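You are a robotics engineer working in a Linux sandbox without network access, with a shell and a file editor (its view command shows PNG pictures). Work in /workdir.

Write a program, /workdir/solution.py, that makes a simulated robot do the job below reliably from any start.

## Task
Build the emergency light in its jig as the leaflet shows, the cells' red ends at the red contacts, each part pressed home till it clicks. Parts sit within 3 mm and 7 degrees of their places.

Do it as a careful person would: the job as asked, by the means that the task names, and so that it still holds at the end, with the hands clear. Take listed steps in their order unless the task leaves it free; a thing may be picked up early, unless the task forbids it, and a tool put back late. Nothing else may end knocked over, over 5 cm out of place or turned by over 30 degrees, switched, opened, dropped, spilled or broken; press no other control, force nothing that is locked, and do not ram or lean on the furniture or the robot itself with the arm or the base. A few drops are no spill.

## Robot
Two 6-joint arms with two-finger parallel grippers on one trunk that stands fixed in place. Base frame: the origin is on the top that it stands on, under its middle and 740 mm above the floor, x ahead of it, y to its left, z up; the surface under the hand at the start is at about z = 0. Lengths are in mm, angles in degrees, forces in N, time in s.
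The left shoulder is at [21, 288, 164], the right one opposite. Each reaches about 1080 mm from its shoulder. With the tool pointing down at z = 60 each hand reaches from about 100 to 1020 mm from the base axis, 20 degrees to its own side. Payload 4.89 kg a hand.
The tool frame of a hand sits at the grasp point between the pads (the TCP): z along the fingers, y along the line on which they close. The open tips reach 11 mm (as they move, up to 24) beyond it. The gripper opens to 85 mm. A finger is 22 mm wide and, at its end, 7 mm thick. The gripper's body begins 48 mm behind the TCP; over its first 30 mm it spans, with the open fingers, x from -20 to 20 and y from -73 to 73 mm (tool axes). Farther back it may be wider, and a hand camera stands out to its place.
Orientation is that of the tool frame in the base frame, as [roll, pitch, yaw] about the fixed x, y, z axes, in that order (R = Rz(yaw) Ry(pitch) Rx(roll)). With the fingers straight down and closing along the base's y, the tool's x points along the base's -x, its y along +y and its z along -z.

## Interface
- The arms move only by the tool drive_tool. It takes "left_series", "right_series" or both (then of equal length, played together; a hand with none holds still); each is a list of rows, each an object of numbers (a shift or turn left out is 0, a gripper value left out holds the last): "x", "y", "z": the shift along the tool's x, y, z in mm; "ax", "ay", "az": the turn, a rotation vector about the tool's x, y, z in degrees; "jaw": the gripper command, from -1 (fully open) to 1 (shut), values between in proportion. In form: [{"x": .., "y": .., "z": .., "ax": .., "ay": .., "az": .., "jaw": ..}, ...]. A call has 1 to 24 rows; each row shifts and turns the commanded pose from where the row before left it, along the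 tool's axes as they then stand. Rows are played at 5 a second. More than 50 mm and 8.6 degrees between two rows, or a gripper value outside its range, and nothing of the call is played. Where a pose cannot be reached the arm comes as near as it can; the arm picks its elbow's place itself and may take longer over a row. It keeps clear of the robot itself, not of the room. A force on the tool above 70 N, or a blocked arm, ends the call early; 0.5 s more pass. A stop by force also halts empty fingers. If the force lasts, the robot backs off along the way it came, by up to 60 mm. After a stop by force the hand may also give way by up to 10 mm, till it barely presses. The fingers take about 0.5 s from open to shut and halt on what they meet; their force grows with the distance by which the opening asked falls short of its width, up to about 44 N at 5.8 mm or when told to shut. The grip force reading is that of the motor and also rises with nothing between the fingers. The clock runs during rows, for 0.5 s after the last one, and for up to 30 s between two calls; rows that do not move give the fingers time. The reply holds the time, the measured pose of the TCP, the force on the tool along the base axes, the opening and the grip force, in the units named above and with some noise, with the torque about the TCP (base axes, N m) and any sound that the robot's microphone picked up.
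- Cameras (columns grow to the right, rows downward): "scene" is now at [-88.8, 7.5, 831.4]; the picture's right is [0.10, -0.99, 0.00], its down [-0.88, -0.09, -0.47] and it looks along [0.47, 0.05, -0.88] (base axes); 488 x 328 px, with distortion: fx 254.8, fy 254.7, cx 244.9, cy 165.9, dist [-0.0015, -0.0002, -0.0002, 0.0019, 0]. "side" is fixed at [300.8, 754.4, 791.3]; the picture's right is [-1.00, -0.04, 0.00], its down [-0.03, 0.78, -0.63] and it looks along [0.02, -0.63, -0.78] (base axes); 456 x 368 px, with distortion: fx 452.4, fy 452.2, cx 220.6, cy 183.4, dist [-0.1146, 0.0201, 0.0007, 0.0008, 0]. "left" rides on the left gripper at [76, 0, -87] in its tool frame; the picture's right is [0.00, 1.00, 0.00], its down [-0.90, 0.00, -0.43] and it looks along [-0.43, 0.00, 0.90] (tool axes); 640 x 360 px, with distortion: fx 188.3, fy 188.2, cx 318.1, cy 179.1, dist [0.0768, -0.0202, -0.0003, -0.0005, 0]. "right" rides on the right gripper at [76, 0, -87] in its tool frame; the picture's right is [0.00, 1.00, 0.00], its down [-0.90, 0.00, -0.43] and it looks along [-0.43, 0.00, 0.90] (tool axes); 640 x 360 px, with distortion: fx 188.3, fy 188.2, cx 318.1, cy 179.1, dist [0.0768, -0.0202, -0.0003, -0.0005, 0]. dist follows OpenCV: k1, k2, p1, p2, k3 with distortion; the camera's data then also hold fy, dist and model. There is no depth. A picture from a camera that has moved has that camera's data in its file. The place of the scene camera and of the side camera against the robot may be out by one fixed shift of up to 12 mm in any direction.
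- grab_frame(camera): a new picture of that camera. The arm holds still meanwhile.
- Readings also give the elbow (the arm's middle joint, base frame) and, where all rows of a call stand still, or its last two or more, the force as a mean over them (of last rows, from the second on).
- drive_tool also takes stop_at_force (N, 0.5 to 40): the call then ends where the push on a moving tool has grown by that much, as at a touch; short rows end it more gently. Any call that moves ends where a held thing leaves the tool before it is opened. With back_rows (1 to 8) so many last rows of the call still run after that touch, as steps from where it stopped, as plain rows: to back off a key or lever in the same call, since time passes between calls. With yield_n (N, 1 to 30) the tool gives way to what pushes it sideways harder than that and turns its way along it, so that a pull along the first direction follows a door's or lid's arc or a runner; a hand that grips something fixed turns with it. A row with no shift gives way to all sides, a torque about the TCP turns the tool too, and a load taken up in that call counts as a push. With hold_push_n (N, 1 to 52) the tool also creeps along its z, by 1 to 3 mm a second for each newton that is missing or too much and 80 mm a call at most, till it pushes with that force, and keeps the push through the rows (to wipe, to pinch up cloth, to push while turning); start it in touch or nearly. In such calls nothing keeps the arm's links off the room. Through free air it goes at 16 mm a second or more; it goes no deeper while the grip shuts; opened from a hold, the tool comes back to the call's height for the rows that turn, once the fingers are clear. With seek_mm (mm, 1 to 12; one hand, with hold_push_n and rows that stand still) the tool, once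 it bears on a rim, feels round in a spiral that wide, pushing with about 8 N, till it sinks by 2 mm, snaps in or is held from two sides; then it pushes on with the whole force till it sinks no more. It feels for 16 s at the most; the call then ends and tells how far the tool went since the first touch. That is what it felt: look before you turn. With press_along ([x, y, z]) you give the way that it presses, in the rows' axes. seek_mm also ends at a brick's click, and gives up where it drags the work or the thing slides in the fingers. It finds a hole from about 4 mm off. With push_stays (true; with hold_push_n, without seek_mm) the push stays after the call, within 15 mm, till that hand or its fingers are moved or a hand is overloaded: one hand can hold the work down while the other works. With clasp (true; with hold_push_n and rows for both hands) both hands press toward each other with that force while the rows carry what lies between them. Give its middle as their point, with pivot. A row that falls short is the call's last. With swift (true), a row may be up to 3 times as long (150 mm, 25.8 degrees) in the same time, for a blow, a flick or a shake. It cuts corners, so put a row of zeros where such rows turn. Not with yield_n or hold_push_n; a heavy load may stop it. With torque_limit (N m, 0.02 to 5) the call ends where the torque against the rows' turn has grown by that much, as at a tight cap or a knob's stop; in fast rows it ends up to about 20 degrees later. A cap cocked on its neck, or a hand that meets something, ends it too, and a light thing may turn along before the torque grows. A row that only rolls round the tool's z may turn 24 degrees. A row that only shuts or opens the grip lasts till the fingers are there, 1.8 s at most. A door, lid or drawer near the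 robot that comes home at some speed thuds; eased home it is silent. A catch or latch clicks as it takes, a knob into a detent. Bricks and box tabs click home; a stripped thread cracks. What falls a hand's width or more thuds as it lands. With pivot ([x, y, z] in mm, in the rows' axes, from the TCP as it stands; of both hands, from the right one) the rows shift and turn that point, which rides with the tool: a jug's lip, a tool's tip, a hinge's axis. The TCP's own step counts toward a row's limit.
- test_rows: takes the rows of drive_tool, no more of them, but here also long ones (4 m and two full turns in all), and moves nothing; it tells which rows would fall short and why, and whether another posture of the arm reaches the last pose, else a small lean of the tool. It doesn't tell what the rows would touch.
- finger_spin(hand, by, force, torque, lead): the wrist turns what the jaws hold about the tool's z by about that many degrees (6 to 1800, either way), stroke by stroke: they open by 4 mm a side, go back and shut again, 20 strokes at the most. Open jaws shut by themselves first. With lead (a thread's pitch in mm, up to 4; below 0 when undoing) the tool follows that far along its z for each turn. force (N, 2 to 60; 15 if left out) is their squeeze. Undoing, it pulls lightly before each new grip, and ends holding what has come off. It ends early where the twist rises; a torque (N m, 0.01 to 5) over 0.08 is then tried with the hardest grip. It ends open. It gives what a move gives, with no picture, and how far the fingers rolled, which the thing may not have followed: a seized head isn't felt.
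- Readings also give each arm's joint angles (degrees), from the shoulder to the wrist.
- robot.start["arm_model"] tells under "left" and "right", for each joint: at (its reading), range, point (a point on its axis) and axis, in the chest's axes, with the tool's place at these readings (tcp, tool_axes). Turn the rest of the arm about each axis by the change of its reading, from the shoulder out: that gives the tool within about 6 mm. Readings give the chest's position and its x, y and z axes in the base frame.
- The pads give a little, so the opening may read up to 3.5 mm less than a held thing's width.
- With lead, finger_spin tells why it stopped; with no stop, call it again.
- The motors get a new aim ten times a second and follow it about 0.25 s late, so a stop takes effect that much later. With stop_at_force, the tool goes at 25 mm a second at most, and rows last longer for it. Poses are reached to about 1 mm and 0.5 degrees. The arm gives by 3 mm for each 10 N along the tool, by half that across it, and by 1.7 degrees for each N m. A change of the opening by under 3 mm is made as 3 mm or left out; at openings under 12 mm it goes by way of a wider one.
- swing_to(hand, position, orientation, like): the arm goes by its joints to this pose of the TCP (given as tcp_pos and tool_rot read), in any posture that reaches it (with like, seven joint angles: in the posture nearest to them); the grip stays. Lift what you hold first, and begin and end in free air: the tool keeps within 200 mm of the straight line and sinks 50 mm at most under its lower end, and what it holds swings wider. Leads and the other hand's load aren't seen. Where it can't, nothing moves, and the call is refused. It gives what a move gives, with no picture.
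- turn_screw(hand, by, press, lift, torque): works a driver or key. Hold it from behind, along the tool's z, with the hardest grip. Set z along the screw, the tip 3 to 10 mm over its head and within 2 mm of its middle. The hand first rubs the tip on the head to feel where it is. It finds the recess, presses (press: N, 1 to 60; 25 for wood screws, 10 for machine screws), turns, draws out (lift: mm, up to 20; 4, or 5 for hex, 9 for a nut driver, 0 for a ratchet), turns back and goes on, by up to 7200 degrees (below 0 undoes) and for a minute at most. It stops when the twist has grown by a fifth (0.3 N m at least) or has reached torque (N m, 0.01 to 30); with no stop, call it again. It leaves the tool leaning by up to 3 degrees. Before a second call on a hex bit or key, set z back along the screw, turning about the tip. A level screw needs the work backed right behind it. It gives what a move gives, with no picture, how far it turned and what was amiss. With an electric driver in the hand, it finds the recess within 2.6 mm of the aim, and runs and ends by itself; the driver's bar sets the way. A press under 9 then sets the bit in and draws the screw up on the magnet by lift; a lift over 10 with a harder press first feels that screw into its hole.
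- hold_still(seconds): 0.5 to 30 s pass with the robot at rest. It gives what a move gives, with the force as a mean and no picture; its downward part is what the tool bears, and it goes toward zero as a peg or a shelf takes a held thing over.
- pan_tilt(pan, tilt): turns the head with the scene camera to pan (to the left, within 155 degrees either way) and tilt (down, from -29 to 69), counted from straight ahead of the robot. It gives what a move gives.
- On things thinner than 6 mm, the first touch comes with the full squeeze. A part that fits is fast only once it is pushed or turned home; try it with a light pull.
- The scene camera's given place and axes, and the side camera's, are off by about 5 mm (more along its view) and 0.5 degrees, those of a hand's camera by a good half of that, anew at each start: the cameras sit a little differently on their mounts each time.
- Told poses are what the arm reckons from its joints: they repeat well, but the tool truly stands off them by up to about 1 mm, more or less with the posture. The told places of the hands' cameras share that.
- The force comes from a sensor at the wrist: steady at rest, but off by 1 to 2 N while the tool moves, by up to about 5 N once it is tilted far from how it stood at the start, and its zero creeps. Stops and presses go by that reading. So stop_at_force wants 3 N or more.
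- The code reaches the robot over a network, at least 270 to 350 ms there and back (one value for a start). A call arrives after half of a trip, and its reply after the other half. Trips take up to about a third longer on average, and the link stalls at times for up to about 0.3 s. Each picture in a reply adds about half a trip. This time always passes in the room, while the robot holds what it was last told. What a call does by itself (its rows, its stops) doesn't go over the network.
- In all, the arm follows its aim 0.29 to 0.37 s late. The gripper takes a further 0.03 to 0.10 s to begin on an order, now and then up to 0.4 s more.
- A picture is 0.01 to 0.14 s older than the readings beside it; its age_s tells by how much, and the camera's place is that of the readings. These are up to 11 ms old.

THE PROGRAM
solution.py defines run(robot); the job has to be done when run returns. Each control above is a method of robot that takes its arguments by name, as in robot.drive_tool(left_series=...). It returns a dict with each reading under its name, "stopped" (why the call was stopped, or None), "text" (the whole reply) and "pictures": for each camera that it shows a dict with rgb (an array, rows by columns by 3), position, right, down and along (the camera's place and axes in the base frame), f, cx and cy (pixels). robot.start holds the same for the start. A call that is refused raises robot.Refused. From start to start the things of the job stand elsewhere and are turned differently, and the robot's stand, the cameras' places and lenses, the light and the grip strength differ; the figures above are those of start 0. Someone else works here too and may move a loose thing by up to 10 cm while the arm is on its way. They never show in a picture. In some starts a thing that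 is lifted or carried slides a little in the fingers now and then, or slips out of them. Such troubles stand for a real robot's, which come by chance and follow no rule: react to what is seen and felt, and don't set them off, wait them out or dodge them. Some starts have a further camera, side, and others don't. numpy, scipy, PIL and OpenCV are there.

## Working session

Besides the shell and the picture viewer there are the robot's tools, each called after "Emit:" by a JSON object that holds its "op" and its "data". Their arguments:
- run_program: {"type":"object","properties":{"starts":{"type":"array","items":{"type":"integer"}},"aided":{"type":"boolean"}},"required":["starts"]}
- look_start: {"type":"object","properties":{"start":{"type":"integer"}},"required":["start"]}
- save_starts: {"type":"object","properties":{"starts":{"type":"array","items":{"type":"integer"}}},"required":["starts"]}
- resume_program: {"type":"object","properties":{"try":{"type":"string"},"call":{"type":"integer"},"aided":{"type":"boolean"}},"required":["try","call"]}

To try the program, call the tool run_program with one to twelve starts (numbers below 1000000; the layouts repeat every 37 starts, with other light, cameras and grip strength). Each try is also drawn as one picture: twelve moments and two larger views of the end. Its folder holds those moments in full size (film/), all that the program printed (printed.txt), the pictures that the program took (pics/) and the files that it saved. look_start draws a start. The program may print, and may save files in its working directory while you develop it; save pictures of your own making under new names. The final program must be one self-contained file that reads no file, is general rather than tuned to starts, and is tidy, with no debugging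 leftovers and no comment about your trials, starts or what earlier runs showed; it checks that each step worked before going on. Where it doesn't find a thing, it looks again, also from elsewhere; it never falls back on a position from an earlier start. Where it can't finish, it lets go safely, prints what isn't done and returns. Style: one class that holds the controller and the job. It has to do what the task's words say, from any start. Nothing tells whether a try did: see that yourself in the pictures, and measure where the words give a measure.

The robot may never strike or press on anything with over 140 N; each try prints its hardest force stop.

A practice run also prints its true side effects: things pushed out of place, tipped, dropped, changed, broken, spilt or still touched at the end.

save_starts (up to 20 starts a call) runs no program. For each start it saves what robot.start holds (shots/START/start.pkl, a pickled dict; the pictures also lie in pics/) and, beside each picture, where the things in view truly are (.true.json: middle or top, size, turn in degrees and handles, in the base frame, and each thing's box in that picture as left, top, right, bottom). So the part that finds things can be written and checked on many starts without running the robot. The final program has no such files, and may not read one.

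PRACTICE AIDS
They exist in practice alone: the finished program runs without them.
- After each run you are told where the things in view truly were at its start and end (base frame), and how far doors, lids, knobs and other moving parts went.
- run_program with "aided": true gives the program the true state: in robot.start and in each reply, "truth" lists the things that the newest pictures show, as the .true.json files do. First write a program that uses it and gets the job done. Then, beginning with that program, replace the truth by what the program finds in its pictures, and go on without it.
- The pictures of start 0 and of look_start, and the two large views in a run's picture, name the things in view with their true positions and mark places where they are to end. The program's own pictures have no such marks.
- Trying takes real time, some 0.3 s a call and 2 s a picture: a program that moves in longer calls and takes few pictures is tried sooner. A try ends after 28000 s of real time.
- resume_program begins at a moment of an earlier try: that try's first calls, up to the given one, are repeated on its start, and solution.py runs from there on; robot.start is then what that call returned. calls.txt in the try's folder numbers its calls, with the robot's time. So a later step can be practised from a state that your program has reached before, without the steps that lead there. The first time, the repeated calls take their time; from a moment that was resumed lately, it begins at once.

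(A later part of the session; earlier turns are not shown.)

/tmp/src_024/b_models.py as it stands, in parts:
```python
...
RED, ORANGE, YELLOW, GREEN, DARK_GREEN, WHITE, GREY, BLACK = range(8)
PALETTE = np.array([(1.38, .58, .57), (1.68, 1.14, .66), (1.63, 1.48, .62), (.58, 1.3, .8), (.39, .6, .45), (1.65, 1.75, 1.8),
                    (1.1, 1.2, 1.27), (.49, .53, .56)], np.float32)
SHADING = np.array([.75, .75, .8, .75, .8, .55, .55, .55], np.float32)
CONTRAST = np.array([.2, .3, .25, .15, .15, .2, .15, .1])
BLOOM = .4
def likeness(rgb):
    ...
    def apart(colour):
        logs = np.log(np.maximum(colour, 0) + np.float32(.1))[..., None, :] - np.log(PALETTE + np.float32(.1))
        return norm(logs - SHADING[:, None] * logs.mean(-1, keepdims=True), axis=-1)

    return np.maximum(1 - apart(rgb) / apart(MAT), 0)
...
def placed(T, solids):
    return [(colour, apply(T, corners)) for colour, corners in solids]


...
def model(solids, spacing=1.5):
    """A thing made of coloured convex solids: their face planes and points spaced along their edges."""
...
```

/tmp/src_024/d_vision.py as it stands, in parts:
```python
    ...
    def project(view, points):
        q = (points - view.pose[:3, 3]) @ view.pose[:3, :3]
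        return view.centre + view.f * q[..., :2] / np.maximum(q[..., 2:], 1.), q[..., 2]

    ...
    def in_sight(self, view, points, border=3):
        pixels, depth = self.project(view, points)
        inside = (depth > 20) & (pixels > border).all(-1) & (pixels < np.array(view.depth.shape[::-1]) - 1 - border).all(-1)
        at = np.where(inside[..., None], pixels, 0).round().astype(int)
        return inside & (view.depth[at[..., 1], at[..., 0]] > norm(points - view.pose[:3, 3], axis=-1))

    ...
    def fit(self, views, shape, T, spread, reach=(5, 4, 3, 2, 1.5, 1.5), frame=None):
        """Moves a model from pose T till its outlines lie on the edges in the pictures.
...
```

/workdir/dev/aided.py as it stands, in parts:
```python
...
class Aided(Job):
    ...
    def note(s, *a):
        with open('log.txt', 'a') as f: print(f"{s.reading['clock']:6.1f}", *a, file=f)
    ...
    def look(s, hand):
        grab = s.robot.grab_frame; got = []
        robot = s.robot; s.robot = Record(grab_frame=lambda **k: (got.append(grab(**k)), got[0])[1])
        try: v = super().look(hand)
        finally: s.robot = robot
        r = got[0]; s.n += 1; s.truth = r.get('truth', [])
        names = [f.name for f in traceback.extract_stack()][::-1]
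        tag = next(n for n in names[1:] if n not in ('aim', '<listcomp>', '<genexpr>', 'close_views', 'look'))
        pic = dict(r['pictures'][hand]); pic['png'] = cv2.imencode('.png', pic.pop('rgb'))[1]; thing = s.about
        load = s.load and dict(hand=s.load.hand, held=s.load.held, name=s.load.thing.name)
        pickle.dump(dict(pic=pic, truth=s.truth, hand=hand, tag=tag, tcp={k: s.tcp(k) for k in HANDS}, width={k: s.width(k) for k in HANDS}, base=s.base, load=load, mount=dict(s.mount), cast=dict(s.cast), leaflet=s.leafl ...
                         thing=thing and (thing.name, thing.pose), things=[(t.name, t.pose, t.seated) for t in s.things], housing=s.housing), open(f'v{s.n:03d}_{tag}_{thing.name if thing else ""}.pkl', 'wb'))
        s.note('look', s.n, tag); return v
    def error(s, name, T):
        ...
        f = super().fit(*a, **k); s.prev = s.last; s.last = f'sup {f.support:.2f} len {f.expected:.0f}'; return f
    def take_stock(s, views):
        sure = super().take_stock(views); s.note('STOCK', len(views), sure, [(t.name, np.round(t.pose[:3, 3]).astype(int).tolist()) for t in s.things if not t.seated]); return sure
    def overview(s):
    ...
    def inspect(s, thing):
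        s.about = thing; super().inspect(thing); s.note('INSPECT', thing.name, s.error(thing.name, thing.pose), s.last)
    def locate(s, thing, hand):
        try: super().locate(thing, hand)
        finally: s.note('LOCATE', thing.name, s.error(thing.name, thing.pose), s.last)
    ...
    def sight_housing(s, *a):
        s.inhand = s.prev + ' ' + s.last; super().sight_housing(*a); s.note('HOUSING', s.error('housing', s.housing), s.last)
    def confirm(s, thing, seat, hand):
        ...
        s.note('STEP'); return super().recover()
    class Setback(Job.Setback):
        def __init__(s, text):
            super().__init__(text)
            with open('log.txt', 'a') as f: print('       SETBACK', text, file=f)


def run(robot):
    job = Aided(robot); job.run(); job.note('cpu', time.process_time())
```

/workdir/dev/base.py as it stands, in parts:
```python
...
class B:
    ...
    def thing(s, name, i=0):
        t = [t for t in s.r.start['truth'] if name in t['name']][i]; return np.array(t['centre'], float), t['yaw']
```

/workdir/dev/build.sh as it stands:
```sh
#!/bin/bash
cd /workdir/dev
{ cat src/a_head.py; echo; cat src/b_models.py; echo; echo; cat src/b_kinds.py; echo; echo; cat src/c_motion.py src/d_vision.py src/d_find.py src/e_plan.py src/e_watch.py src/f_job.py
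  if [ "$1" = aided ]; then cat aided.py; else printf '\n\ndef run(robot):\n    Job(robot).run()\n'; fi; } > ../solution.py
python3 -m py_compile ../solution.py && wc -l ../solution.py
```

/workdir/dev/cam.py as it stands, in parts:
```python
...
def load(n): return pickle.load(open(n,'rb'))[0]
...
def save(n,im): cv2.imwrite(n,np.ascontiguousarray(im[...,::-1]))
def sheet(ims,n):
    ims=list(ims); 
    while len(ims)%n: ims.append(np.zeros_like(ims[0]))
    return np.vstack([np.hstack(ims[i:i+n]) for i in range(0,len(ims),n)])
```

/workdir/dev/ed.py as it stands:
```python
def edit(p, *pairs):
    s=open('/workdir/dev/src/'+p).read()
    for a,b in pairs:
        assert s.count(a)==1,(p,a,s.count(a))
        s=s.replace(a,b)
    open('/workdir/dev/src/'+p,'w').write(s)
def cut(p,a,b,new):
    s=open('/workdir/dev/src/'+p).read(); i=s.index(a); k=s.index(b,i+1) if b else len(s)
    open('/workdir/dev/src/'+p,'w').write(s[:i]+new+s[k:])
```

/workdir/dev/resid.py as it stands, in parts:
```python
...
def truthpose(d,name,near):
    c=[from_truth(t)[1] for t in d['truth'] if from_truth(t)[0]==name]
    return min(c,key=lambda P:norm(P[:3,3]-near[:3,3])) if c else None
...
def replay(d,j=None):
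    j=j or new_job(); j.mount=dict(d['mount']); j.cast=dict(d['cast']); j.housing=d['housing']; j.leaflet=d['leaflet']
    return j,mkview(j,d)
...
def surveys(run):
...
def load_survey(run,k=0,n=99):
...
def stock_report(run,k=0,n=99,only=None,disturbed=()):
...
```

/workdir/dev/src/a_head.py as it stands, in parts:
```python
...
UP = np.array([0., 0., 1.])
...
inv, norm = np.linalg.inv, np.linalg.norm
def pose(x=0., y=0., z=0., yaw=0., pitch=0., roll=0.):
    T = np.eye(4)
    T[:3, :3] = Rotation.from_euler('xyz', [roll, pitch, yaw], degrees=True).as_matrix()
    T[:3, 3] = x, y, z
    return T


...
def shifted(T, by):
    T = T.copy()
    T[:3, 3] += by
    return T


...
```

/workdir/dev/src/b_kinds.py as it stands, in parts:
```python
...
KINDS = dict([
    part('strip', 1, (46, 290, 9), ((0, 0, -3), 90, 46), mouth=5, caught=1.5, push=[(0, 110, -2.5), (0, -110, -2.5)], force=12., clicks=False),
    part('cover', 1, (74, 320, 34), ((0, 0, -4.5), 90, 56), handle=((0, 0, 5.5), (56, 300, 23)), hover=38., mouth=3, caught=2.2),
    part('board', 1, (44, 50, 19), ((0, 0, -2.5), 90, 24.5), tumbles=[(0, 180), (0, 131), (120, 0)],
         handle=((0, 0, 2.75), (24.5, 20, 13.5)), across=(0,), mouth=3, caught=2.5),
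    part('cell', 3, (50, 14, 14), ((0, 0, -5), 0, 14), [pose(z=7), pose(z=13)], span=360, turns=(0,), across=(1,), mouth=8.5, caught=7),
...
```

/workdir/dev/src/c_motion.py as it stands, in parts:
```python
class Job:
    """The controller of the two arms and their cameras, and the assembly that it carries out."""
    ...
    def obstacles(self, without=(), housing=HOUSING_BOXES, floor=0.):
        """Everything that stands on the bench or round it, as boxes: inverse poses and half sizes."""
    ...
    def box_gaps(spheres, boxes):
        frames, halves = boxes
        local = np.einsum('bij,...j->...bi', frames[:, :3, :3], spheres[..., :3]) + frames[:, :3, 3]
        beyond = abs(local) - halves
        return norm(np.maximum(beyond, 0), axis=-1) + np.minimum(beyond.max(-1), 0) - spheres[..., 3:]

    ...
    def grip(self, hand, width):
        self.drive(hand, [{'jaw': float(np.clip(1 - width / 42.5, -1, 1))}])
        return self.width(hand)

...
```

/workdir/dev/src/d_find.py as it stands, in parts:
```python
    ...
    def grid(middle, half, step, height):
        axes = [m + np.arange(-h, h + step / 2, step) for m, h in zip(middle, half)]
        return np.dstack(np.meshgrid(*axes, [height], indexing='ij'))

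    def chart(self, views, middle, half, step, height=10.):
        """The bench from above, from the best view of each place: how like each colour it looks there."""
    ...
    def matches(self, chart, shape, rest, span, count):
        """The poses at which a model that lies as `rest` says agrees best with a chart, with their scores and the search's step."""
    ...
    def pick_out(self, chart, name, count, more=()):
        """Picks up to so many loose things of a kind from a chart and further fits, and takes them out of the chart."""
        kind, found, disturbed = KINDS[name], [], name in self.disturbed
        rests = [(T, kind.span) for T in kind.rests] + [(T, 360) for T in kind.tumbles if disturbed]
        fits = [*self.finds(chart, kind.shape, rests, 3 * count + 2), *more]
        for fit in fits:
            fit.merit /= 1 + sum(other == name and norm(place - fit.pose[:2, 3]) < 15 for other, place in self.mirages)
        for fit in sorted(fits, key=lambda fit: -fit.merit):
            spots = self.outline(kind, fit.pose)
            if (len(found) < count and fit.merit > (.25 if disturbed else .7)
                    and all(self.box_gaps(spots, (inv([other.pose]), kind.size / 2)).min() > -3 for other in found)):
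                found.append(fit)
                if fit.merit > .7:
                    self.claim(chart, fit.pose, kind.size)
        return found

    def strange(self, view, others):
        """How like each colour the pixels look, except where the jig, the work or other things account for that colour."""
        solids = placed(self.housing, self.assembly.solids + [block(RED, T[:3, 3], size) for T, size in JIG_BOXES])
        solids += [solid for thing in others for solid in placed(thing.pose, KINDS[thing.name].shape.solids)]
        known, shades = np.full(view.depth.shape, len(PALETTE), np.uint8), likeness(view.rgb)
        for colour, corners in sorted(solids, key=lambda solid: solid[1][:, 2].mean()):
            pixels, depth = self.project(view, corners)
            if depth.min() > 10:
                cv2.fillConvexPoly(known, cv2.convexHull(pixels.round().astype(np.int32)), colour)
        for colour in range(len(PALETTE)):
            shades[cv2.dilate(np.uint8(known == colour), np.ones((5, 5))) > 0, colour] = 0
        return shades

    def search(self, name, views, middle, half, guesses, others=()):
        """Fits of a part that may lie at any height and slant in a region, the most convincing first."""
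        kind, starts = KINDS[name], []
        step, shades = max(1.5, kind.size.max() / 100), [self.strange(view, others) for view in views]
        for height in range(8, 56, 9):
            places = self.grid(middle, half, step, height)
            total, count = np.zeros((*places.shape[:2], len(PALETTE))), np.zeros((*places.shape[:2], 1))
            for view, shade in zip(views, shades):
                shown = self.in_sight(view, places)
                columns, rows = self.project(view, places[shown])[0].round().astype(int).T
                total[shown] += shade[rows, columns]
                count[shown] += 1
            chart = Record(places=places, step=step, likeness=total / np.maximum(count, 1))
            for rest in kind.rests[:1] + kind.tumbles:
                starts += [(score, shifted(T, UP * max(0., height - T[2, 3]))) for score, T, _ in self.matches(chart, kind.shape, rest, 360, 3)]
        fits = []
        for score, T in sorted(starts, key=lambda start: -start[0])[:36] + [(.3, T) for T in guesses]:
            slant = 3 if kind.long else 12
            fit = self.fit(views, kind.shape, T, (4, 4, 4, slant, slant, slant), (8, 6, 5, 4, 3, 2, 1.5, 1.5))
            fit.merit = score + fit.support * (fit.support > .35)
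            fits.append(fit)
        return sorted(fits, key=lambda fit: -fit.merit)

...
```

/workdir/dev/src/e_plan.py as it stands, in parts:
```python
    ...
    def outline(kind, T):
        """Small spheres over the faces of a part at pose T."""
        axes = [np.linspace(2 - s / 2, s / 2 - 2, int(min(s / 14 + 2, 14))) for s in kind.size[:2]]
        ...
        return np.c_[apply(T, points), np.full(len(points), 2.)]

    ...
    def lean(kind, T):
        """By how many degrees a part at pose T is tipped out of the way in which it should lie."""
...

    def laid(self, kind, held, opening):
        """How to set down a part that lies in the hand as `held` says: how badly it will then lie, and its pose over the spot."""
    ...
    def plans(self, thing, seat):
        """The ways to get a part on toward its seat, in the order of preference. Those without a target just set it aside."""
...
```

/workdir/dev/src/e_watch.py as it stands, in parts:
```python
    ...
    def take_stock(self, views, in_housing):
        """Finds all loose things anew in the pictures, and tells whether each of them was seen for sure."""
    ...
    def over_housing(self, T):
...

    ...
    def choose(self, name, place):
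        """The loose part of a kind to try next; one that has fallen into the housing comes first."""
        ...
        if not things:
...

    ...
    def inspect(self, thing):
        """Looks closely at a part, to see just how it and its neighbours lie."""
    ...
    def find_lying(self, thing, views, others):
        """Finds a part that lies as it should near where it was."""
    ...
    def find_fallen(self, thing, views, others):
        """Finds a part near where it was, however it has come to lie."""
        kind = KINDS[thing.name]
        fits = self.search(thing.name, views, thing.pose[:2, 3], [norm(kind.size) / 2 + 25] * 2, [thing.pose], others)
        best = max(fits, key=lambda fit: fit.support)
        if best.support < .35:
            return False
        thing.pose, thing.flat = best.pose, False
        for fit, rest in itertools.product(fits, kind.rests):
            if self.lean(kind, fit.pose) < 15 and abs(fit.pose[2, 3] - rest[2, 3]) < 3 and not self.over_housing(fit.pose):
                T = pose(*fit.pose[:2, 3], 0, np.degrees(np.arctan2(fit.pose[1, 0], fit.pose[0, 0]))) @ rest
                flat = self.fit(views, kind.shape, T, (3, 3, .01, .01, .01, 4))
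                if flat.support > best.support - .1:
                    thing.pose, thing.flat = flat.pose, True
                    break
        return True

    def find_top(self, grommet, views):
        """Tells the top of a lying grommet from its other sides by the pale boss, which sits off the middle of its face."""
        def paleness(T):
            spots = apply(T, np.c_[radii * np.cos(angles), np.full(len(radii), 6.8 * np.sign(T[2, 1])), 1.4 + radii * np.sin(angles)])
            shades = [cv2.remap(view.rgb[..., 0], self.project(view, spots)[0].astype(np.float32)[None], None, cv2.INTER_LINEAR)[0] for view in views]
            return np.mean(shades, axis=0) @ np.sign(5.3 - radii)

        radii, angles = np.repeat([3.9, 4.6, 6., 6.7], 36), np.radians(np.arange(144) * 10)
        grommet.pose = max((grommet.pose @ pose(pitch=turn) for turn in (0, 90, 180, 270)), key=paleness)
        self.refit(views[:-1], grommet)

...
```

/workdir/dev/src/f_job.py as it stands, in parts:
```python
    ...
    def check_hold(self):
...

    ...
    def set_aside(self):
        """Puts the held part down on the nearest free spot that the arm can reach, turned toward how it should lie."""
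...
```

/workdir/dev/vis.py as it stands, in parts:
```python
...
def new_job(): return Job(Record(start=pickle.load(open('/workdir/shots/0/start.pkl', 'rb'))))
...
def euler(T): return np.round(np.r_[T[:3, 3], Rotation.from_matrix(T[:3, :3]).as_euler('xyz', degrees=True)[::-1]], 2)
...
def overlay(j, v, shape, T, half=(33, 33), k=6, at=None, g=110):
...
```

View /workdir/pics/a.png

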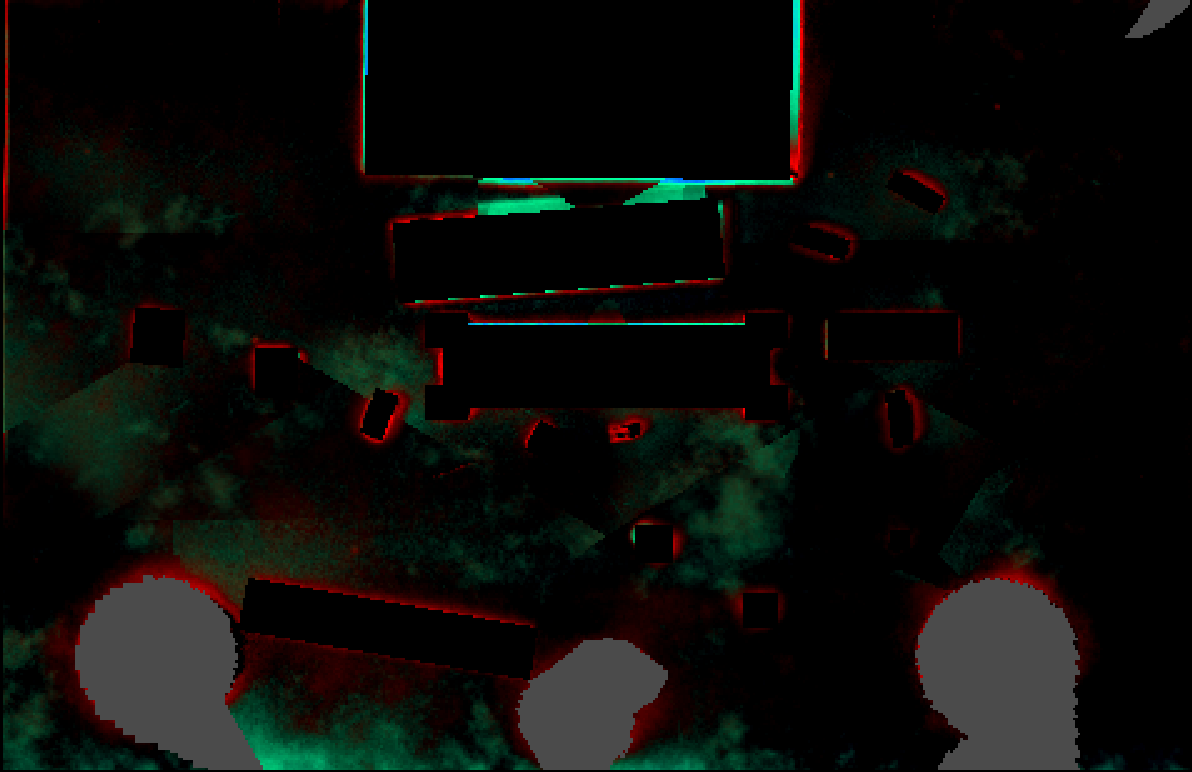

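```bash
cd /workdir/dev; python3 - <<'E'
exec(open('ed.py').read())
edit('b_models.py',
 ("SHADING = np.array([.75, .75, .8, .75, .8, .55, .55, .55], np.float32)\n",
  "LIGHTER = np.array([.75, .75, .8, .75, .8, .55, .55, .55], np.float32)[:, None]\nDARKER = np.array([.75, .75, .8, .75, .8, .55, .55, 1.], np.float32)[:, None]\n"),
 ("        return norm(logs - SHADING[:, None] * logs.mean(-1, keepdims=True), axis=-1)\n",
  "        level = logs.mean(-1, keepdims=True)\n        return norm(logs - np.where(level > 0, LIGHTER, DARKER) * level, axis=-1)\n"))
edit('d_find.py',
 ("[(T, 360) for T in kind.tumbles if disturbed]","[(T, max(kind.span, 180)) for T in kind.tumbles if disturbed]"),
 ("rests, 3 * count + 2), *more]","rests, 3 * count + 2 + 4 * disturbed), *more]"))
E
cat > /tmp/x.py <<'E'
exec(open('resid.py').read())
import sys,os
for r in os.environ['RUNS'].split():
    for k in range(min(2,len(surveys(r)))):
        stock_report(r,k,only=1,disturbed=('grommet','board') if k else ()); sys.stdout.flush()
E
export OMP_NUM_THREADS=1
(RUNS="019_start0 019_start1 024_start1 024_start2 024_start3 024_start4" python3 - < /tmp/x.py > /tmp/o1.txt 2>&1 &
RUNS="019_start2 019_start3 024_start5 024_start6 024_start7 024_start8" python3 - < /tmp/x.py > /tmp/o2.txt 2>&1; wait); cat /tmp/o1.txt /tmp/o2.txt
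```

```text
019_start0 12 
019_start0 6 
019_start1 6 
019_start1 6 
024_start1 15 
024_start1 8 
024_start2 15 
024_start2 15 
024_start3 8 
024_start3 15 
024_start4 15 
019_start2 6 
019_start2 13 board 25/12!247@304,325 (x25/12)
019_start3 14 
019_start3 6 
024_start5 8 
024_start5 8 
024_start6 13 rest 100/41!25@286,-307 (x100/41)
024_start6 14 rest 97/38!27@287,-305 (x97/38)
024_start7 15 
024_start7 15 
024_start8 8 
024_start8 8 
```

```bash
cd /workdir/dev; cat > /tmp/x.py <<'E'
exec(open('resid.py').read())
ims=[]
for run,name in (('024_start3','grommet'),('019_start2','board')):
    j,views,truth=load_survey(run,1); j.disturbed={name}
    P=[P for n,P in truth if n==name][-1]; print(euler(P))
    for t in j.things: j.assembly=model(j.assembly.solids+placed(inv(j.housing)@t.pose,KINDS[t.name].shape.solids),2.5)
    w=[v.f/norm(v.pose[:3,3]-P[:3,3])*j.in_sight(v,P[None,:3,3])[0] for v in views]; o=np.argsort(w)[::-1][:3]; vs=[views[i] for i in o]; print(np.sort(w)[::-1][:3])
    t=time.time(); fits=j.search(name,vs,j.housing[:2,3],(75,195),[]); print(time.time()-t)
    for f in fits[:6]: print(euler(f.pose),round(f.merit,2),round(f.support,2),round(f.expected))
    j.take_stock(views,{name:fits[:1]})
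    th=j.choose(name,j.housing[:3,3]); print('chosen',euler(th.pose))
    t=time.time(); print(j.find_fallen(th,vs,[t for t in j.things if t is not th and not t.seated]),euler(th.pose),th.flat,time.time()-t)
    ims+=[overlay(j,v,KINDS[name].shape,th.pose,(33,33),5) for v in vs]
    t=time.time()
    for p in itertools.islice(j.plans(th,pose(z=14)),5):
        c,L=j.laid(KINDS[name],inv(p.grip),p.width+9); print(p.key,round(p.cost),p.width,p.opening,'laid',round(c),euler(L),round(j.lean(KINDS[name],L)))
    print(time.time()-t)
cam.save('/workdir/pics/a.png',cam.sheet(ims,3))
E
export OMP_NUM_THREADS=1; python3 - < /tmp/x.py
```

```text
[284. -49.  10. -80.  -0.  90.]
[0.92 0.82 0.34]
2.529214859008789
[285.5  -49.11   9.85  98.17  -5.09  -2.75] 1.29 0.75 195
[285.51 -49.11   9.9   98.06  -5.51 177.49] 1.28 0.74 197
[285.49 -49.08   9.83 -81.7    4.67   2.77] 1.28 0.75 195
[ 285.52  -49.11    9.91  -81.95    5.45 -177.45] 1.27 0.74 197
[285.49 -49.09   9.79  98.22  -4.84  -2.73] 1.22 0.75 195
[285.48 -49.08   9.78 -81.74   4.8    2.76] 1.22 0.75 195
chosen [285.46 -49.34   9.5   99.14   0.    -0.  ]
True [285.5  -49.09   9.83 -81.72   4.8    2.75] False 1.4101340770721436
('right', 0, 38, 1) 26 20.0 32.0 laid 28 [  0.     0.    10.26 -85.69   2.1   66.82] 23
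('left', 0, 38, 1) 29 20.0 32.0 laid 28 [  0.     0.    10.26 -85.69   2.1   66.82] 23
('right', 0, 20, 1) 17 20.0 32.0 laid 36 [  0.     0.    10.96 -85.93   2.54  60.84] 29
('right', 9, 55, 1) 36 20.0 32.0 laid 26 [  0.     0.     9.85  85.52   1.72 -66.32] 24
('left', 0, -38, 1) 25 20.0 32.0 laid 32 [  0.     0.    10.29 -94.28   2.18 -60.34] 30
0.7784717082977295
[348.  82.  21.  -1.   0.   0.]
[0.73 0.64 0.56]
19.506105184555054
[ 331.43   79.24   25.23 -169.68   56.87  172.31] 0.3 0.12 300
[ 352.89   62.19   48.64 -138.03   52.5  -179.4 ] 0.3 0.11 265
[337.38  48.33  25.71  83.06  52.55 162.15] 0.3 0.11 359
[ 341.28   58.94   33.96  -72.1    55.37 -164.39] 0.3 0.12 265
[ 338.31   59.87   27.84  -77.56   65.4  -174.81] 0.29 0.09 327
[341.35  65.13  26.82 145.59 -13.4  128.26] 0.29 0.14 279
chosen [ 331.43   79.24   25.23 -169.68   56.87  172.31]
False [ 331.43   79.24   25.23 -169.68   56.87  172.31] True 7.603517055511475
('left', 1, 55, 5) 49 50.0 62.0 laid 36 [ 0.    0.   19.91  4.06 29.9  -0.25] 30
('left', 10, -38, 5) 46 50.0 62.0 laid 38 [   0.      0.     19.93 -175.8    32.9     0.  ] 33
('left', 10, -20, 3) 31 50.0 62.0 laid 48 [   0.      0.     22.04 -175.27   41.87    0.88] 42
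('left', 1, 38, 5) 42 50.0 62.0 laid 43 [ 0.    0.   21.17  4.46 37.88  0.46] 38
('left', 10, -20, 5) 37 50.0 62.0 laid 48 [   0.      0.     22.04 -175.27   41.87    0.88] 42
47.09675431251526
```

View /workdir/pics/a.png

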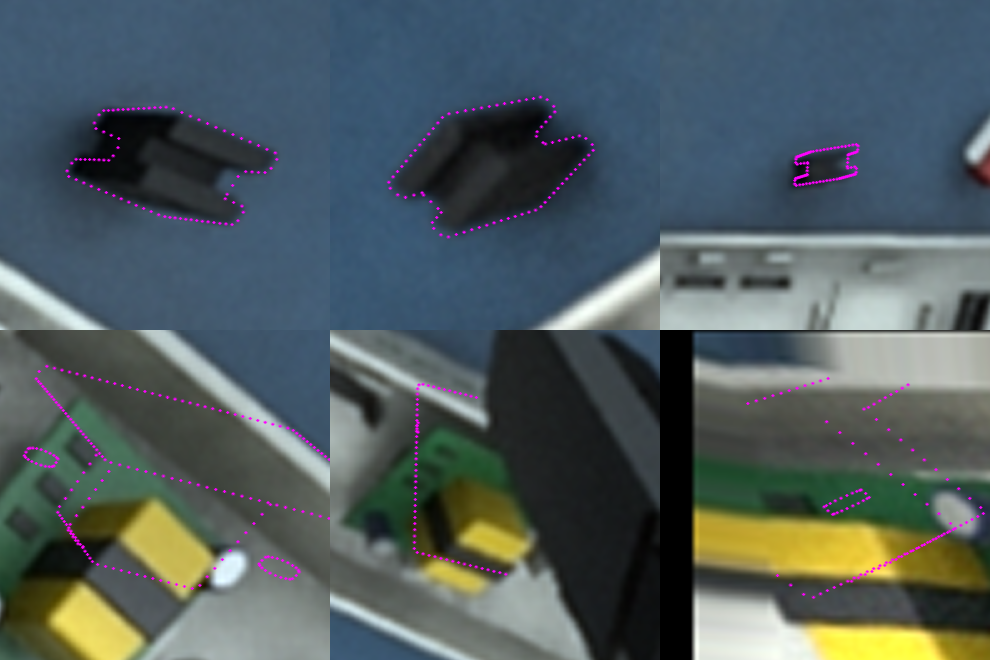

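```bash
cd /workdir/dev; cat > /tmp/x.py <<'E'
exec(open('resid.py').read())
run,name='019_start2','board'
j,views,truth=load_survey(run,1); j.disturbed={name}; print(euler(j.housing))
P=[P for n,P in truth if n==name][-1]; print(euler(P))
w=[v.f/norm(v.pose[:3,3]-P[:3,3])*j.in_sight(v,P[None,:3,3])[0] for v in views]; o=np.argsort(w)[::-1][:3]; vs=[views[i] for i in o]
for v in vs: print(v.pose[:3,3])
old=j.matches; ims=[]
def m(chart,shape,rest,span,count):
    r=list(old(chart,shape,rest,span,count)); print(chart.places[0,0,2],euler(rest)[4:],[(round(s,2),euler(T)[[0,1,3]].round().tolist()) for s,T,_ in r])
    if rest[2,2]>.99: L=chart.likeness; ims.append(cv2.resize(np.clip(np.dstack([L[...,YELLOW],L[...,DARK_GREEN],L[...,BLACK]])*300,0,255).astype(np.uint8)[::-1,::-1],None,fx=3,fy=3))
    return r
j.matches=m
fits=j.search(name,vs,P[:2,3],(50,50),[P])
for f in fits[:3]: print(euler(f.pose),round(f.merit,2),round(f.support,2),round(f.expected))
cam.save('/workdir/pics/a.png',cam.sheet(ims,6))
E
export OMP_NUM_THREADS=1; python3 - < /tmp/x.py
```

```text
[350.45  69.32   0.    -0.31   0.     0.  ]
[348.  82.  21.  -1.   0.   0.]
[446.58 -35.03 229.3 ]
[224.4  -88.24 228.8 ]
[395.9  344.1  230.17]
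8.0 [0. 0.] [(0.21, [326.0, 56.0, 174.0]), (0.21, [326.0, 54.0, -8.0]), (0.19, [331.0, 56.0, -85.0])]
8.0 [  0. 180.] [(0.2, [326.0, 56.0, -4.0]), (0.2, [328.0, 56.0, 178.0]), (0.19, [328.0, 82.0, -178.0])]
8.0 [  0. 131.] [(0.21, [332.0, 54.0, 64.0]), (0.19, [330.0, 56.0, 4.0]), (0.19, [360.0, 76.0, 104.0])]
8.0 [ 60. 180.] [(0.28, [348.0, 60.0, 94.0]), (0.24, [318.0, 107.0, 180.0]), (0.24, [348.0, 74.0, -90.0])]
17.0 [0. 0.] [(0.23, [322.0, 54.0, -12.0]), (0.22, [324.0, 54.0, 170.0]), (0.21, [328.0, 53.0, -97.0])]
17.0 [  0. 180.] [(0.2, [326.0, 54.0, 155.0]), (0.2, [326.0, 54.0, -27.0]), (0.19, [326.0, 58.0, 62.0])]
17.0 [  0. 131.] [(0.22, [336.0, 53.0, 88.0]), (0.22, [328.0, 59.0, -40.0]), (0.22, [336.0, 70.0, 140.0])]
17.0 [ 60. 180.] [(0.27, [340.0, 71.0, -127.0]), (0.26, [330.0, 58.0, 70.0]), (0.25, [352.0, 96.0, 90.0])]
26.0 [0. 0.] [(0.2, [325.0, 54.0, 166.0]), (0.2, [325.0, 53.0, -12.0]), (0.2, [331.0, 48.0, -105.0])]
26.0 [  0. 180.] [(0.23, [338.0, 58.0, -178.0]), (0.23, [338.0, 56.0, 0.0]), (0.22, [336.0, 59.0, 112.0])]
26.0 [  0. 131.] [(0.3, [342.0, 62.0, 144.0]), (0.27, [331.0, 50.0, -32.0]), (0.25, [334.0, 64.0, -160.0])]
26.0 [ 60. 180.] [(0.31, [340.0, 47.0, 106.0]), (0.31, [331.0, 83.0, -168.0]), (0.29, [336.0, 64.0, -86.0])]
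35.0 [0. 0.] [(0.22, [334.0, 56.0, -4.0]), (0.22, [336.0, 58.0, 178.0]), (0.2, [350.0, 107.0, 0.0])]
35.0 [  0. 180.] [(0.21, [337.0, 53.0, 89.0]), (0.21, [337.0, 53.0, -93.0]), (0.21, [334.0, 56.0, 0.0])]
35.0 [  0. 131.] [(0.26, [342.0, 60.0, 156.0]), (0.25, [338.0, 52.0, 84.0]), (0.23, [326.0, 47.0, -44.0])]
35.0 [ 60. 180.] [(0.3, [338.0, 59.0, -90.0]), (0.29, [336.0, 46.0, 94.0]), (0.27, [332.0, 84.0, 160.0])]
44.0 [0. 0.] [(0.21, [336.0, 56.0, 163.0]), (0.21, [352.0, 107.0, -4.0]), (0.21, [354.0, 108.0, 174.0])]
44.0 [  0. 180.] [(0.21, [337.0, 46.0, 66.0]), (0.21, [336.0, 46.0, -112.0]), (0.2, [337.0, 47.0, -43.0])]
44.0 [  0. 131.] [(0.27, [344.0, 56.0, -160.0]), (0.23, [336.0, 41.0, 120.0]), (0.21, [354.0, 53.0, 88.0])]
44.0 [ 60. 180.] [(0.29, [334.0, 50.0, -90.0]), (0.24, [355.0, 114.0, 86.0]), (0.24, [354.0, 66.0, -139.0])]
53.0 [0. 0.] [(0.22, [361.0, 56.0, -81.0]), (0.22, [361.0, 56.0, 97.0]), (0.21, [378.0, 62.0, 174.0])]
53.0 [  0. 180.] [(0.2, [360.0, 54.0, -89.0]), (0.2, [361.0, 54.0, 93.0]), (0.17, [334.0, 44.0, -116.0])]
53.0 [  0. 131.] [(0.28, [364.0, 59.0, -164.0]), (0.23, [331.0, 50.0, 164.0]), (0.22, [368.0, 48.0, 140.0])]
53.0 [ 60. 180.] [(0.3, [355.0, 64.0, -143.0]), (0.28, [331.0, 50.0, -90.0]), (0.27, [366.0, 56.0, -90.0])]
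[348.07  81.49  22.21  -1.92   5.97  -6.  ] 0.89 0.59 543
[337.04  47.97  25.97  84.5   52.98 163.11] 0.31 0.11 358
[ 331.61   78.99   25.58 -170.06   56.9   172.04] 0.31 0.12 301
```

View /workdir/pics/a.png

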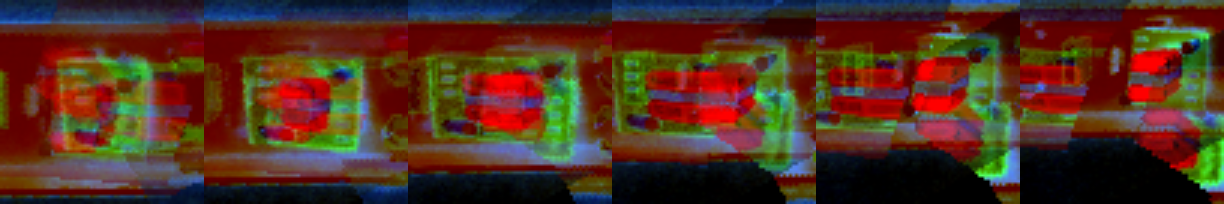

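```bash
cd /workdir/dev; python3 - <<'E'
exec(open('ed.py').read())
edit('d_find.py',
 ("""        for colour in range(len(PALETTE)):
            shades[cv2""","""        pale = shades[..., [WHITE, GREY]].max(2)
        for colour in range(len(PALETTE)):
            if colour not in (WHITE, GREY):
                shades[..., colour] = np.where(shades[..., colour] > pale, np.sqrt(shades[..., colour]), 0)
            shades[cv2"""))
cut('d_find.py',"        kind, starts = KINDS[name], []\n","            slant = 3","""        kind, charts, starts = KINDS[name], [], [(.3, T) for T in guesses]
        step, shades = max(1.5, kind.size.max() / 25 if not kind.long else 3.), [self.strange(view, others) for view in views]
        for height in range(8, 56, 9):
            places = self.grid(middle, half, step, height)
            total, count = np.zeros((*places.shape[:2], len(PALETTE))), np.zeros((*places.shape[:2], 1))
            for view, shade in zip(views, shades):
                shown = self.in_sight(view, places)
                columns, rows = self.project(view, places[shown])[0].round().astype(int).T
                total[shown] += shade[rows, columns]
                count[shown] += 1
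            charts.append(Record(places=places, step=step, likeness=total / np.maximum(count, 1)))
        for rest in kind.rests[:1] + kind.tumbles:
            found = [(score, shifted(T, UP * max(0., chart.places[0, 0, 2] - T[2, 3])))
                     for chart in charts for score, T, _ in self.matches(chart, kind.shape, rest, 360, 4)]
            starts += sorted(found, key=lambda start: -start[0])[:10]
        fits = []
        for score, T in starts:
""")
E
export OMP_NUM_THREADS=1; time python3 - < /tmp/x.py | tail -27 | cut -c1-150 | grep -v "131\.\]\|60\. 180"
```

```text
8.0 [0. 0.] [(0.25, [348.0, 80.0, 175.0]), (0.25, [348.0, 80.0, -5.0]), (0.24, [346.0, 80.0, -93.0]), (0.24, [348.0, 78.0, 93.0])]
17.0 [0. 0.] [(0.27, [322.0, 56.0, -10.0]), (0.27, [322.0, 56.0, 170.0]), (0.25, [326.0, 54.0, -93.0]), (0.24, [328.0, 52.0, 82.0])]
26.0 [0. 0.] [(0.29, [334.0, 68.0, -165.0]), (0.29, [334.0, 68.0, 15.0]), (0.26, [334.0, 62.0, 108.0]), (0.26, [334.0, 62.0, -72.0])]
35.0 [0. 0.] [(0.3, [334.0, 56.0, 0.0]), (0.3, [334.0, 58.0, 180.0]), (0.26, [334.0, 60.0, -72.0]), (0.26, [334.0, 60.0, 108.0])]
44.0 [0. 0.] [(0.29, [336.0, 56.0, 165.0]), (0.29, [334.0, 54.0, -15.0]), (0.27, [334.0, 54.0, -93.0]), (0.27, [336.0, 50.0, 82.0])]
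53.0 [0. 0.] [(0.27, [328.0, 56.0, 0.0]), (0.27, [330.0, 56.0, 180.0]), (0.25, [362.0, 64.0, 180.0]), (0.25, [360.0, 60.0, -87.0])]
8.0 [  0. 180.] [(0.28, [328.0, 80.0, 0.0]), (0.28, [348.0, 80.0, 175.0]), (0.27, [346.0, 78.0, 93.0]), (0.27, [344.0, 80.0, -93.0])]
17.0 [  0. 180.] [(0.26, [326.0, 58.0, -31.0]), (0.26, [326.0, 58.0, 144.0]), (0.25, [328.0, 64.0, -139.0]), (0.25, [328.0, 62.0, 41.0])]
26.0 [  0. 180.] [(0.33, [330.0, 64.0, 26.0]), (0.33, [330.0, 64.0, -149.0]), (0.32, [334.0, 62.0, 108.0]), (0.32, [334.0, 62.0, -72.0])]
35.0 [  0. 180.] [(0.29, [334.0, 58.0, 180.0]), (0.29, [334.0, 56.0, 0.0]), (0.28, [334.0, 58.0, 108.0]), (0.28, [332.0, 60.0, -72.0])]
44.0 [  0. 180.] [(0.29, [336.0, 48.0, 77.0]), (0.28, [336.0, 46.0, -113.0]), (0.28, [336.0, 46.0, 144.0]), (0.28, [334.0, 46.0, -36.0])]
53.0 [  0. 180.] [(0.23, [328.0, 52.0, 98.0]), (0.23, [326.0, 54.0, -82.0]), (0.22, [328.0, 56.0, 0.0]), (0.22, [328.0, 56.0, 180.0])]
[348.07  81.49  22.21  -1.92   5.97  -6.  ] 0.89 0.59 543
[334.31  63.34  27.6  -82.18  52.3  172.1 ] 0.41 0.09 270
[335.22  62.73  39.95 -79.69  81.77 178.44] 0.41 0.13 267
real	0m5.704s
user	0m5.359s
sys	0m0.302s
```

View /workdir/pics/a.png

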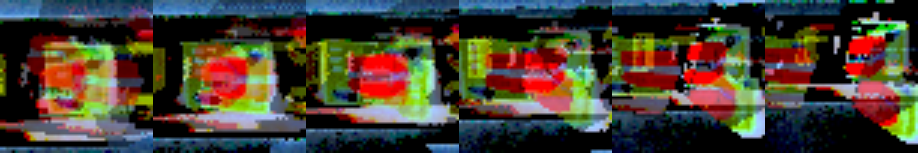

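```bash
cd /workdir/dev; python3 - <<'E'
exec(open('ed.py').read())
edit('d_find.py',
 ("""        pale = shades[..., [WHITE, GREY]].max(2)
        for colour in range(len(PALETTE)):
            if colour not in (WHITE, GREY):
                shades[..., colour] = np.where(shades[..., colour] > pale, np.sqrt(shades[..., colour]), 0)
            shades[cv2""","""        saturation = np.ptp(view.rgb, axis=2, keepdims=True) / (view.rgb.max(2, keepdims=True) + .15)
        shades[..., :WHITE] = np.clip(saturation * 8 - 1.2, 0, 1) * np.clip(shades[..., :WHITE] * 4 - 1, 0, 1)
        for colour in range(len(PALETTE)):
            shades[cv2"""))
s=open('aided.py').read()
s=s.replace("def take_stock(s, views):\n        sure = super().take_stock(views)","def take_stock(s, views, ih):\n        sure = super().take_stock(views, ih)")
s=s.replace("s.about = thing; super().inspect(thing); s.note('INSPECT', thing.name, s.error(thing.name, thing.pose), s.last)",
 "s.about = thing\n        try: super().inspect(thing)\n        finally: s.note('INSPECT', thing.name, s.error(thing.name, thing.pose), s.last, 'flat' if thing.flat else 'FALLEN lean %.0f' % s.lean(KINDS[thing.name], thing.pose), np.round(thing.pose[:3, 3]))")
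s=s.replace("s.inhand = s.prev + ' ' + s.last;","s.inhand = s.last;")
s=s.replace("load=load, mount","load=load, disturbed=set(s.disturbed), assembly=s.assembly.solids, mount")
s=s.replace("    class Setback(Job.Setback):","""    def set_aside(s):
        s.note('ASIDE', s.load.thing.name); return super().set_aside()
    def press(s, *a):
        r = super().press(*a); s.note('PRESS', r[0], round(r[1], 1), s.clicked); return r
    class Setback(Job.Setback):""")
s=s[:s.index('def run(robot)')]
open('aided.py','w').write(s)
open('run_aided.py','w').write("def run(robot):\n    job = Aided(robot); job.run(); job.note('cpu', time.process_time())\n")
open('run_drops.py','w').write('''class Drops(Aided):
    armed = None
    def __init__(s, robot):
        super().__init__(robot); s.rng = np.random.default_rng(int(robot.start['pictures']['left']['rgb'].sum()) + SEED); s.dropped = set()
    def carry(s, target, height):
        name, hand = s.load.thing.name, s.load.hand
        if s.armed == 'wait' and (s.over_housing(target) or s.rng.random() < .3):
            s.armed = 'hover' if s.rng.random() < .15 and s.over_housing(target) else 'way'
        r = super().carry(target, height)
        if s.armed == 'hover':
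            s.armed = None; s.note('DROP hover', name); s.grip(hand, s.load.width + 10); s.grip(hand, 0); s.check_hold()
        return r
    def drive(s, hand, rows, **o):
        if s.armed == 'way' and s.load and s.load.hand == hand and len(rows) > 2 and not o:
            s.armed = None; k = int(len(rows) * (1 - s.rng.random() ** 1.6 * .9)); k = min(max(k - 2, 0), len(rows) - 2); rows = [dict(r) for r in rows[:k + 2]]
            rows[k]['jaw'] = float(1 - min(85, s.load.width + 14) / 42.5); s.note('DROP way', s.load.thing.name, k)
            super().drive(hand, rows); super().drive(hand, [{'x': 0.}]); s.grip(hand, 0); return False
        return super().drive(hand, rows, **o)
    def step(s, name, seat):
        s.armed = 'wait' if name not in s.dropped and s.rng.random() < CHANCE.get(name, .5) else None
        if s.armed: s.dropped.add(name)
        try: super().step(name, seat)
        except s.Setback as e: print('SKIPPED', e); s.note('SKIPPED', name)


def run(robot):
    global ATTEMPTS
    ATTEMPTS = 4
    job = Drops(robot); job.run(); job.note('cpu', time.process_time())
''')
open('build.sh','w').write('''#!/bin/bash
cd /workdir/dev
{ cat src/a_head.py; echo; cat src/b_models.py; echo; echo; cat src/b_kinds.py; echo; echo; cat src/c_motion.py src/d_vision.py src/d_find.py src/e_plan.py src/e_watch.py src/f_job.py
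  if [ "$1" = aided ]; then cat aided.py run_aided.py; elif [ "$1" = drops ]; then echo "SEED, CHANCE = ${2:-0}, ${3:-dict()}"; cat aided.py run_drops.py; else printf '\\n\\ndef run(robot):\\n    Job(robot).run()\\n'; fi; } > ../solution.py
python3 -m py_compile ../solution.py && wc -l ../solution.py
''')
E
export OMP_NUM_THREADS=1; python3 - < /tmp/x.py | tail -27 | cut -c1-150 | grep -v "131\.\]\|60\. 180\|0. 180"; ./build.sh drops; python3 -m pyflakes ../solution.py 2>&1 | head
```

```text
17.0 [0. 0.] [(0.37, [348.0, 82.0, 175.0]), (0.36, [346.0, 80.0, -5.0]), (0.28, [350.0, 78.0, 87.0]), (0.28, [350.0, 78.0, -93.0])]
35.0 [0. 0.] [(0.25, [352.0, 70.0, 10.0]), (0.25, [352.0, 72.0, -170.0]), (0.24, [352.0, 106.0, -175.0]), (0.24, [352.0, 106.0, 0.0])]
53.0 [0. 0.] [(0.31, [362.0, 66.0, 175.0]), (0.31, [362.0, 66.0, -5.0]), (0.24, [332.0, 56.0, 175.0]), (0.24, [330.0, 54.0, -5.0])]
[348.07  81.5   22.2  178.06  -5.97   5.97] 0.96 0.59 544
[348.07  81.49  22.2   -1.93   5.96  -5.98] 0.95 0.59 544
[348.09  81.46  22.24 178.09  -5.97   6.03] 0.95 0.59 543
1535 ../solution.py
python3.13: No module named pyflakes
```

View /workdir/pics/a.png

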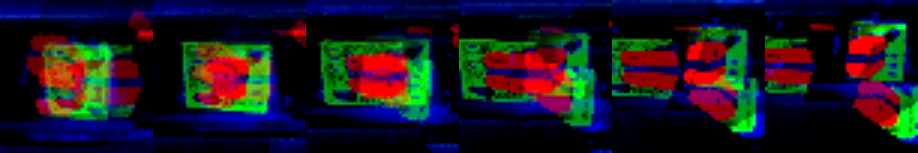

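```bash
cd /workdir/dev; cat > /tmp/x.py <<'E'
exec(open('resid.py').read())
for run,name in (('024_start2','cover'),('024_start5','cover'),('024_start8','strip'),('024_start1','cover')):
    fs=sorted(glob.glob(f'/workdir/runs/{run}/v*_inspect_{name}.pkl'))[:4]
    for a in (0,2):
        if len(fs)<a+2: continue
        ds=[rec(f) for f in fs[a:a+2]]; j=new_job(); vs=[replay(d,j)[1] for d in ds]; d=ds[0]
        j.things=[Record(name=n,pose=T,seated=s,flat=True,failed=set()) for n,T,s in d['things']]
        th=[t for t in j.things if t.name==name][0]; P=truthpose(d,name,th.pose); T0=th.pose.copy(); oth=[t for t in j.things if t is not th and not t.seated]
        print(run,'truth',euler(P)[:4],'known',euler(th.pose)[:4]); print('   lying',j.find_lying(th,vs,oth),euler(th.pose)[:4])
        th.pose=T0; t=time.time(); print('   fallen',j.find_fallen(th,vs,oth),euler(th.pose),th.flat,round(time.time()-t,1))
E
export OMP_NUM_THREADS=1; python3 - < /tmp/x.py
```

```text
024_start2 truth [480.  81.  17.   2.] known [477.06  80.3   17.     1.73]
   lying True [479.29  81.37  17.     1.72]
   fallen True [478.51  81.36  19.49   1.71  -3.11  -0.08] False 1.2
024_start2 truth [480.  81.  17.   2.] known [477.06  80.3   17.     1.73]
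   lying True [479.23  81.38  17.     1.7 ]
   fallen True [ 478.4    81.46   19.62 -178.31    3.36    0.15] False 1.1
024_start5 truth [468.  74.  17.  -2.] known [468.65  74.39  17.    -1.68]
   lying True [468.19  74.08  17.    -1.6 ]
   fallen True [467.35  73.96  19.17  -1.65  -3.18   0.17] False 1.0
024_start5 truth [468.  74.  17.  -2.] known [468.65  74.39  17.    -1.68]
   lying True [468.3   74.36  17.    -1.59]
   fallen True [467.47  74.14  19.08  -1.64  -3.19   0.22] False 1.0
024_start8 truth [169.   83.    4.5 180. ] known [167.43  83.65   4.5    0.1 ]
   lying True [168.88  83.56   4.5    0.24]
   fallen True [168.88  83.56   4.5    0.24   0.    -0.  ] True 1.6
024_start8 truth [169.   83.    4.5 180. ] known [167.43  83.65   4.5    0.1 ]
   lying True [168.97  83.43   4.5    0.3 ]
   fallen True [168.97  83.44   4.5    0.3    0.    -0.  ] True 1.7
024_start1 truth [479. -25.  17.   2.] known [480.92 -29.06  17.     2.32]
   lying True [479.41 -25.56  17.     2.44]
   fallen True [478.4  -25.71  19.05   2.5   -2.98  -0.02] False 1.0
```

```bash
cd /workdir/dev; python3 - <<'E'
exec(open('ed.py').read())
cut('e_watch.py',"        for fit, rest in itertools.product(fits, kind.rests):","    def find_top(","""        level = [fit.pose for fit in fits if self.lean(kind, fit.pose) < 15 and fit.support > best.support - .1]
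        if level and level[0][2, 3] < kind.rests[-1][2, 3] + 5 and not self.over_housing(level[0]):
            T = pose(*level[0][:2, 3], 0, np.degrees(np.arctan2(level[0][1, 0], level[0][0, 0])))
            flat = max((self.fit(views, kind.shape, T @ rest, (3, 3, .01, .01, .01, 4)) for rest in kind.rests), key=lambda fit: fit.support)
            alone = self.box_gaps(self.outline(kind, flat.pose), self.obstacles([thing]))[:, :-1].min() > 0
            if flat.support > best.support - (.3 if alone else .1):
                thing.pose, thing.flat = flat.pose, True
        return True

""")
E
export OMP_NUM_THREADS=1; python3 - < /tmp/x.py | grep fallen; ./build.sh drops
```

```text
   fallen True [ 479.29   81.37   17.   -178.28    0.     -0.  ] True 1.1
   fallen True [ 479.23   81.38   17.   -178.29    0.     -0.  ] True 1.0
   fallen True [468.19  74.08  17.   178.4    0.     0.  ] True 1.0
   fallen True [468.3   74.36  17.   178.41   0.     0.  ] True 0.9
   fallen True [168.88  83.56   4.5    0.24   0.    -0.  ] True 1.8
   fallen True [168.97  83.44   4.5    0.3    0.    -0.  ] True 1.7
   fallen True [ 479.41  -25.56   17.   -177.56    0.     -0.  ] True 0.8
1535 ../solution.py
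```

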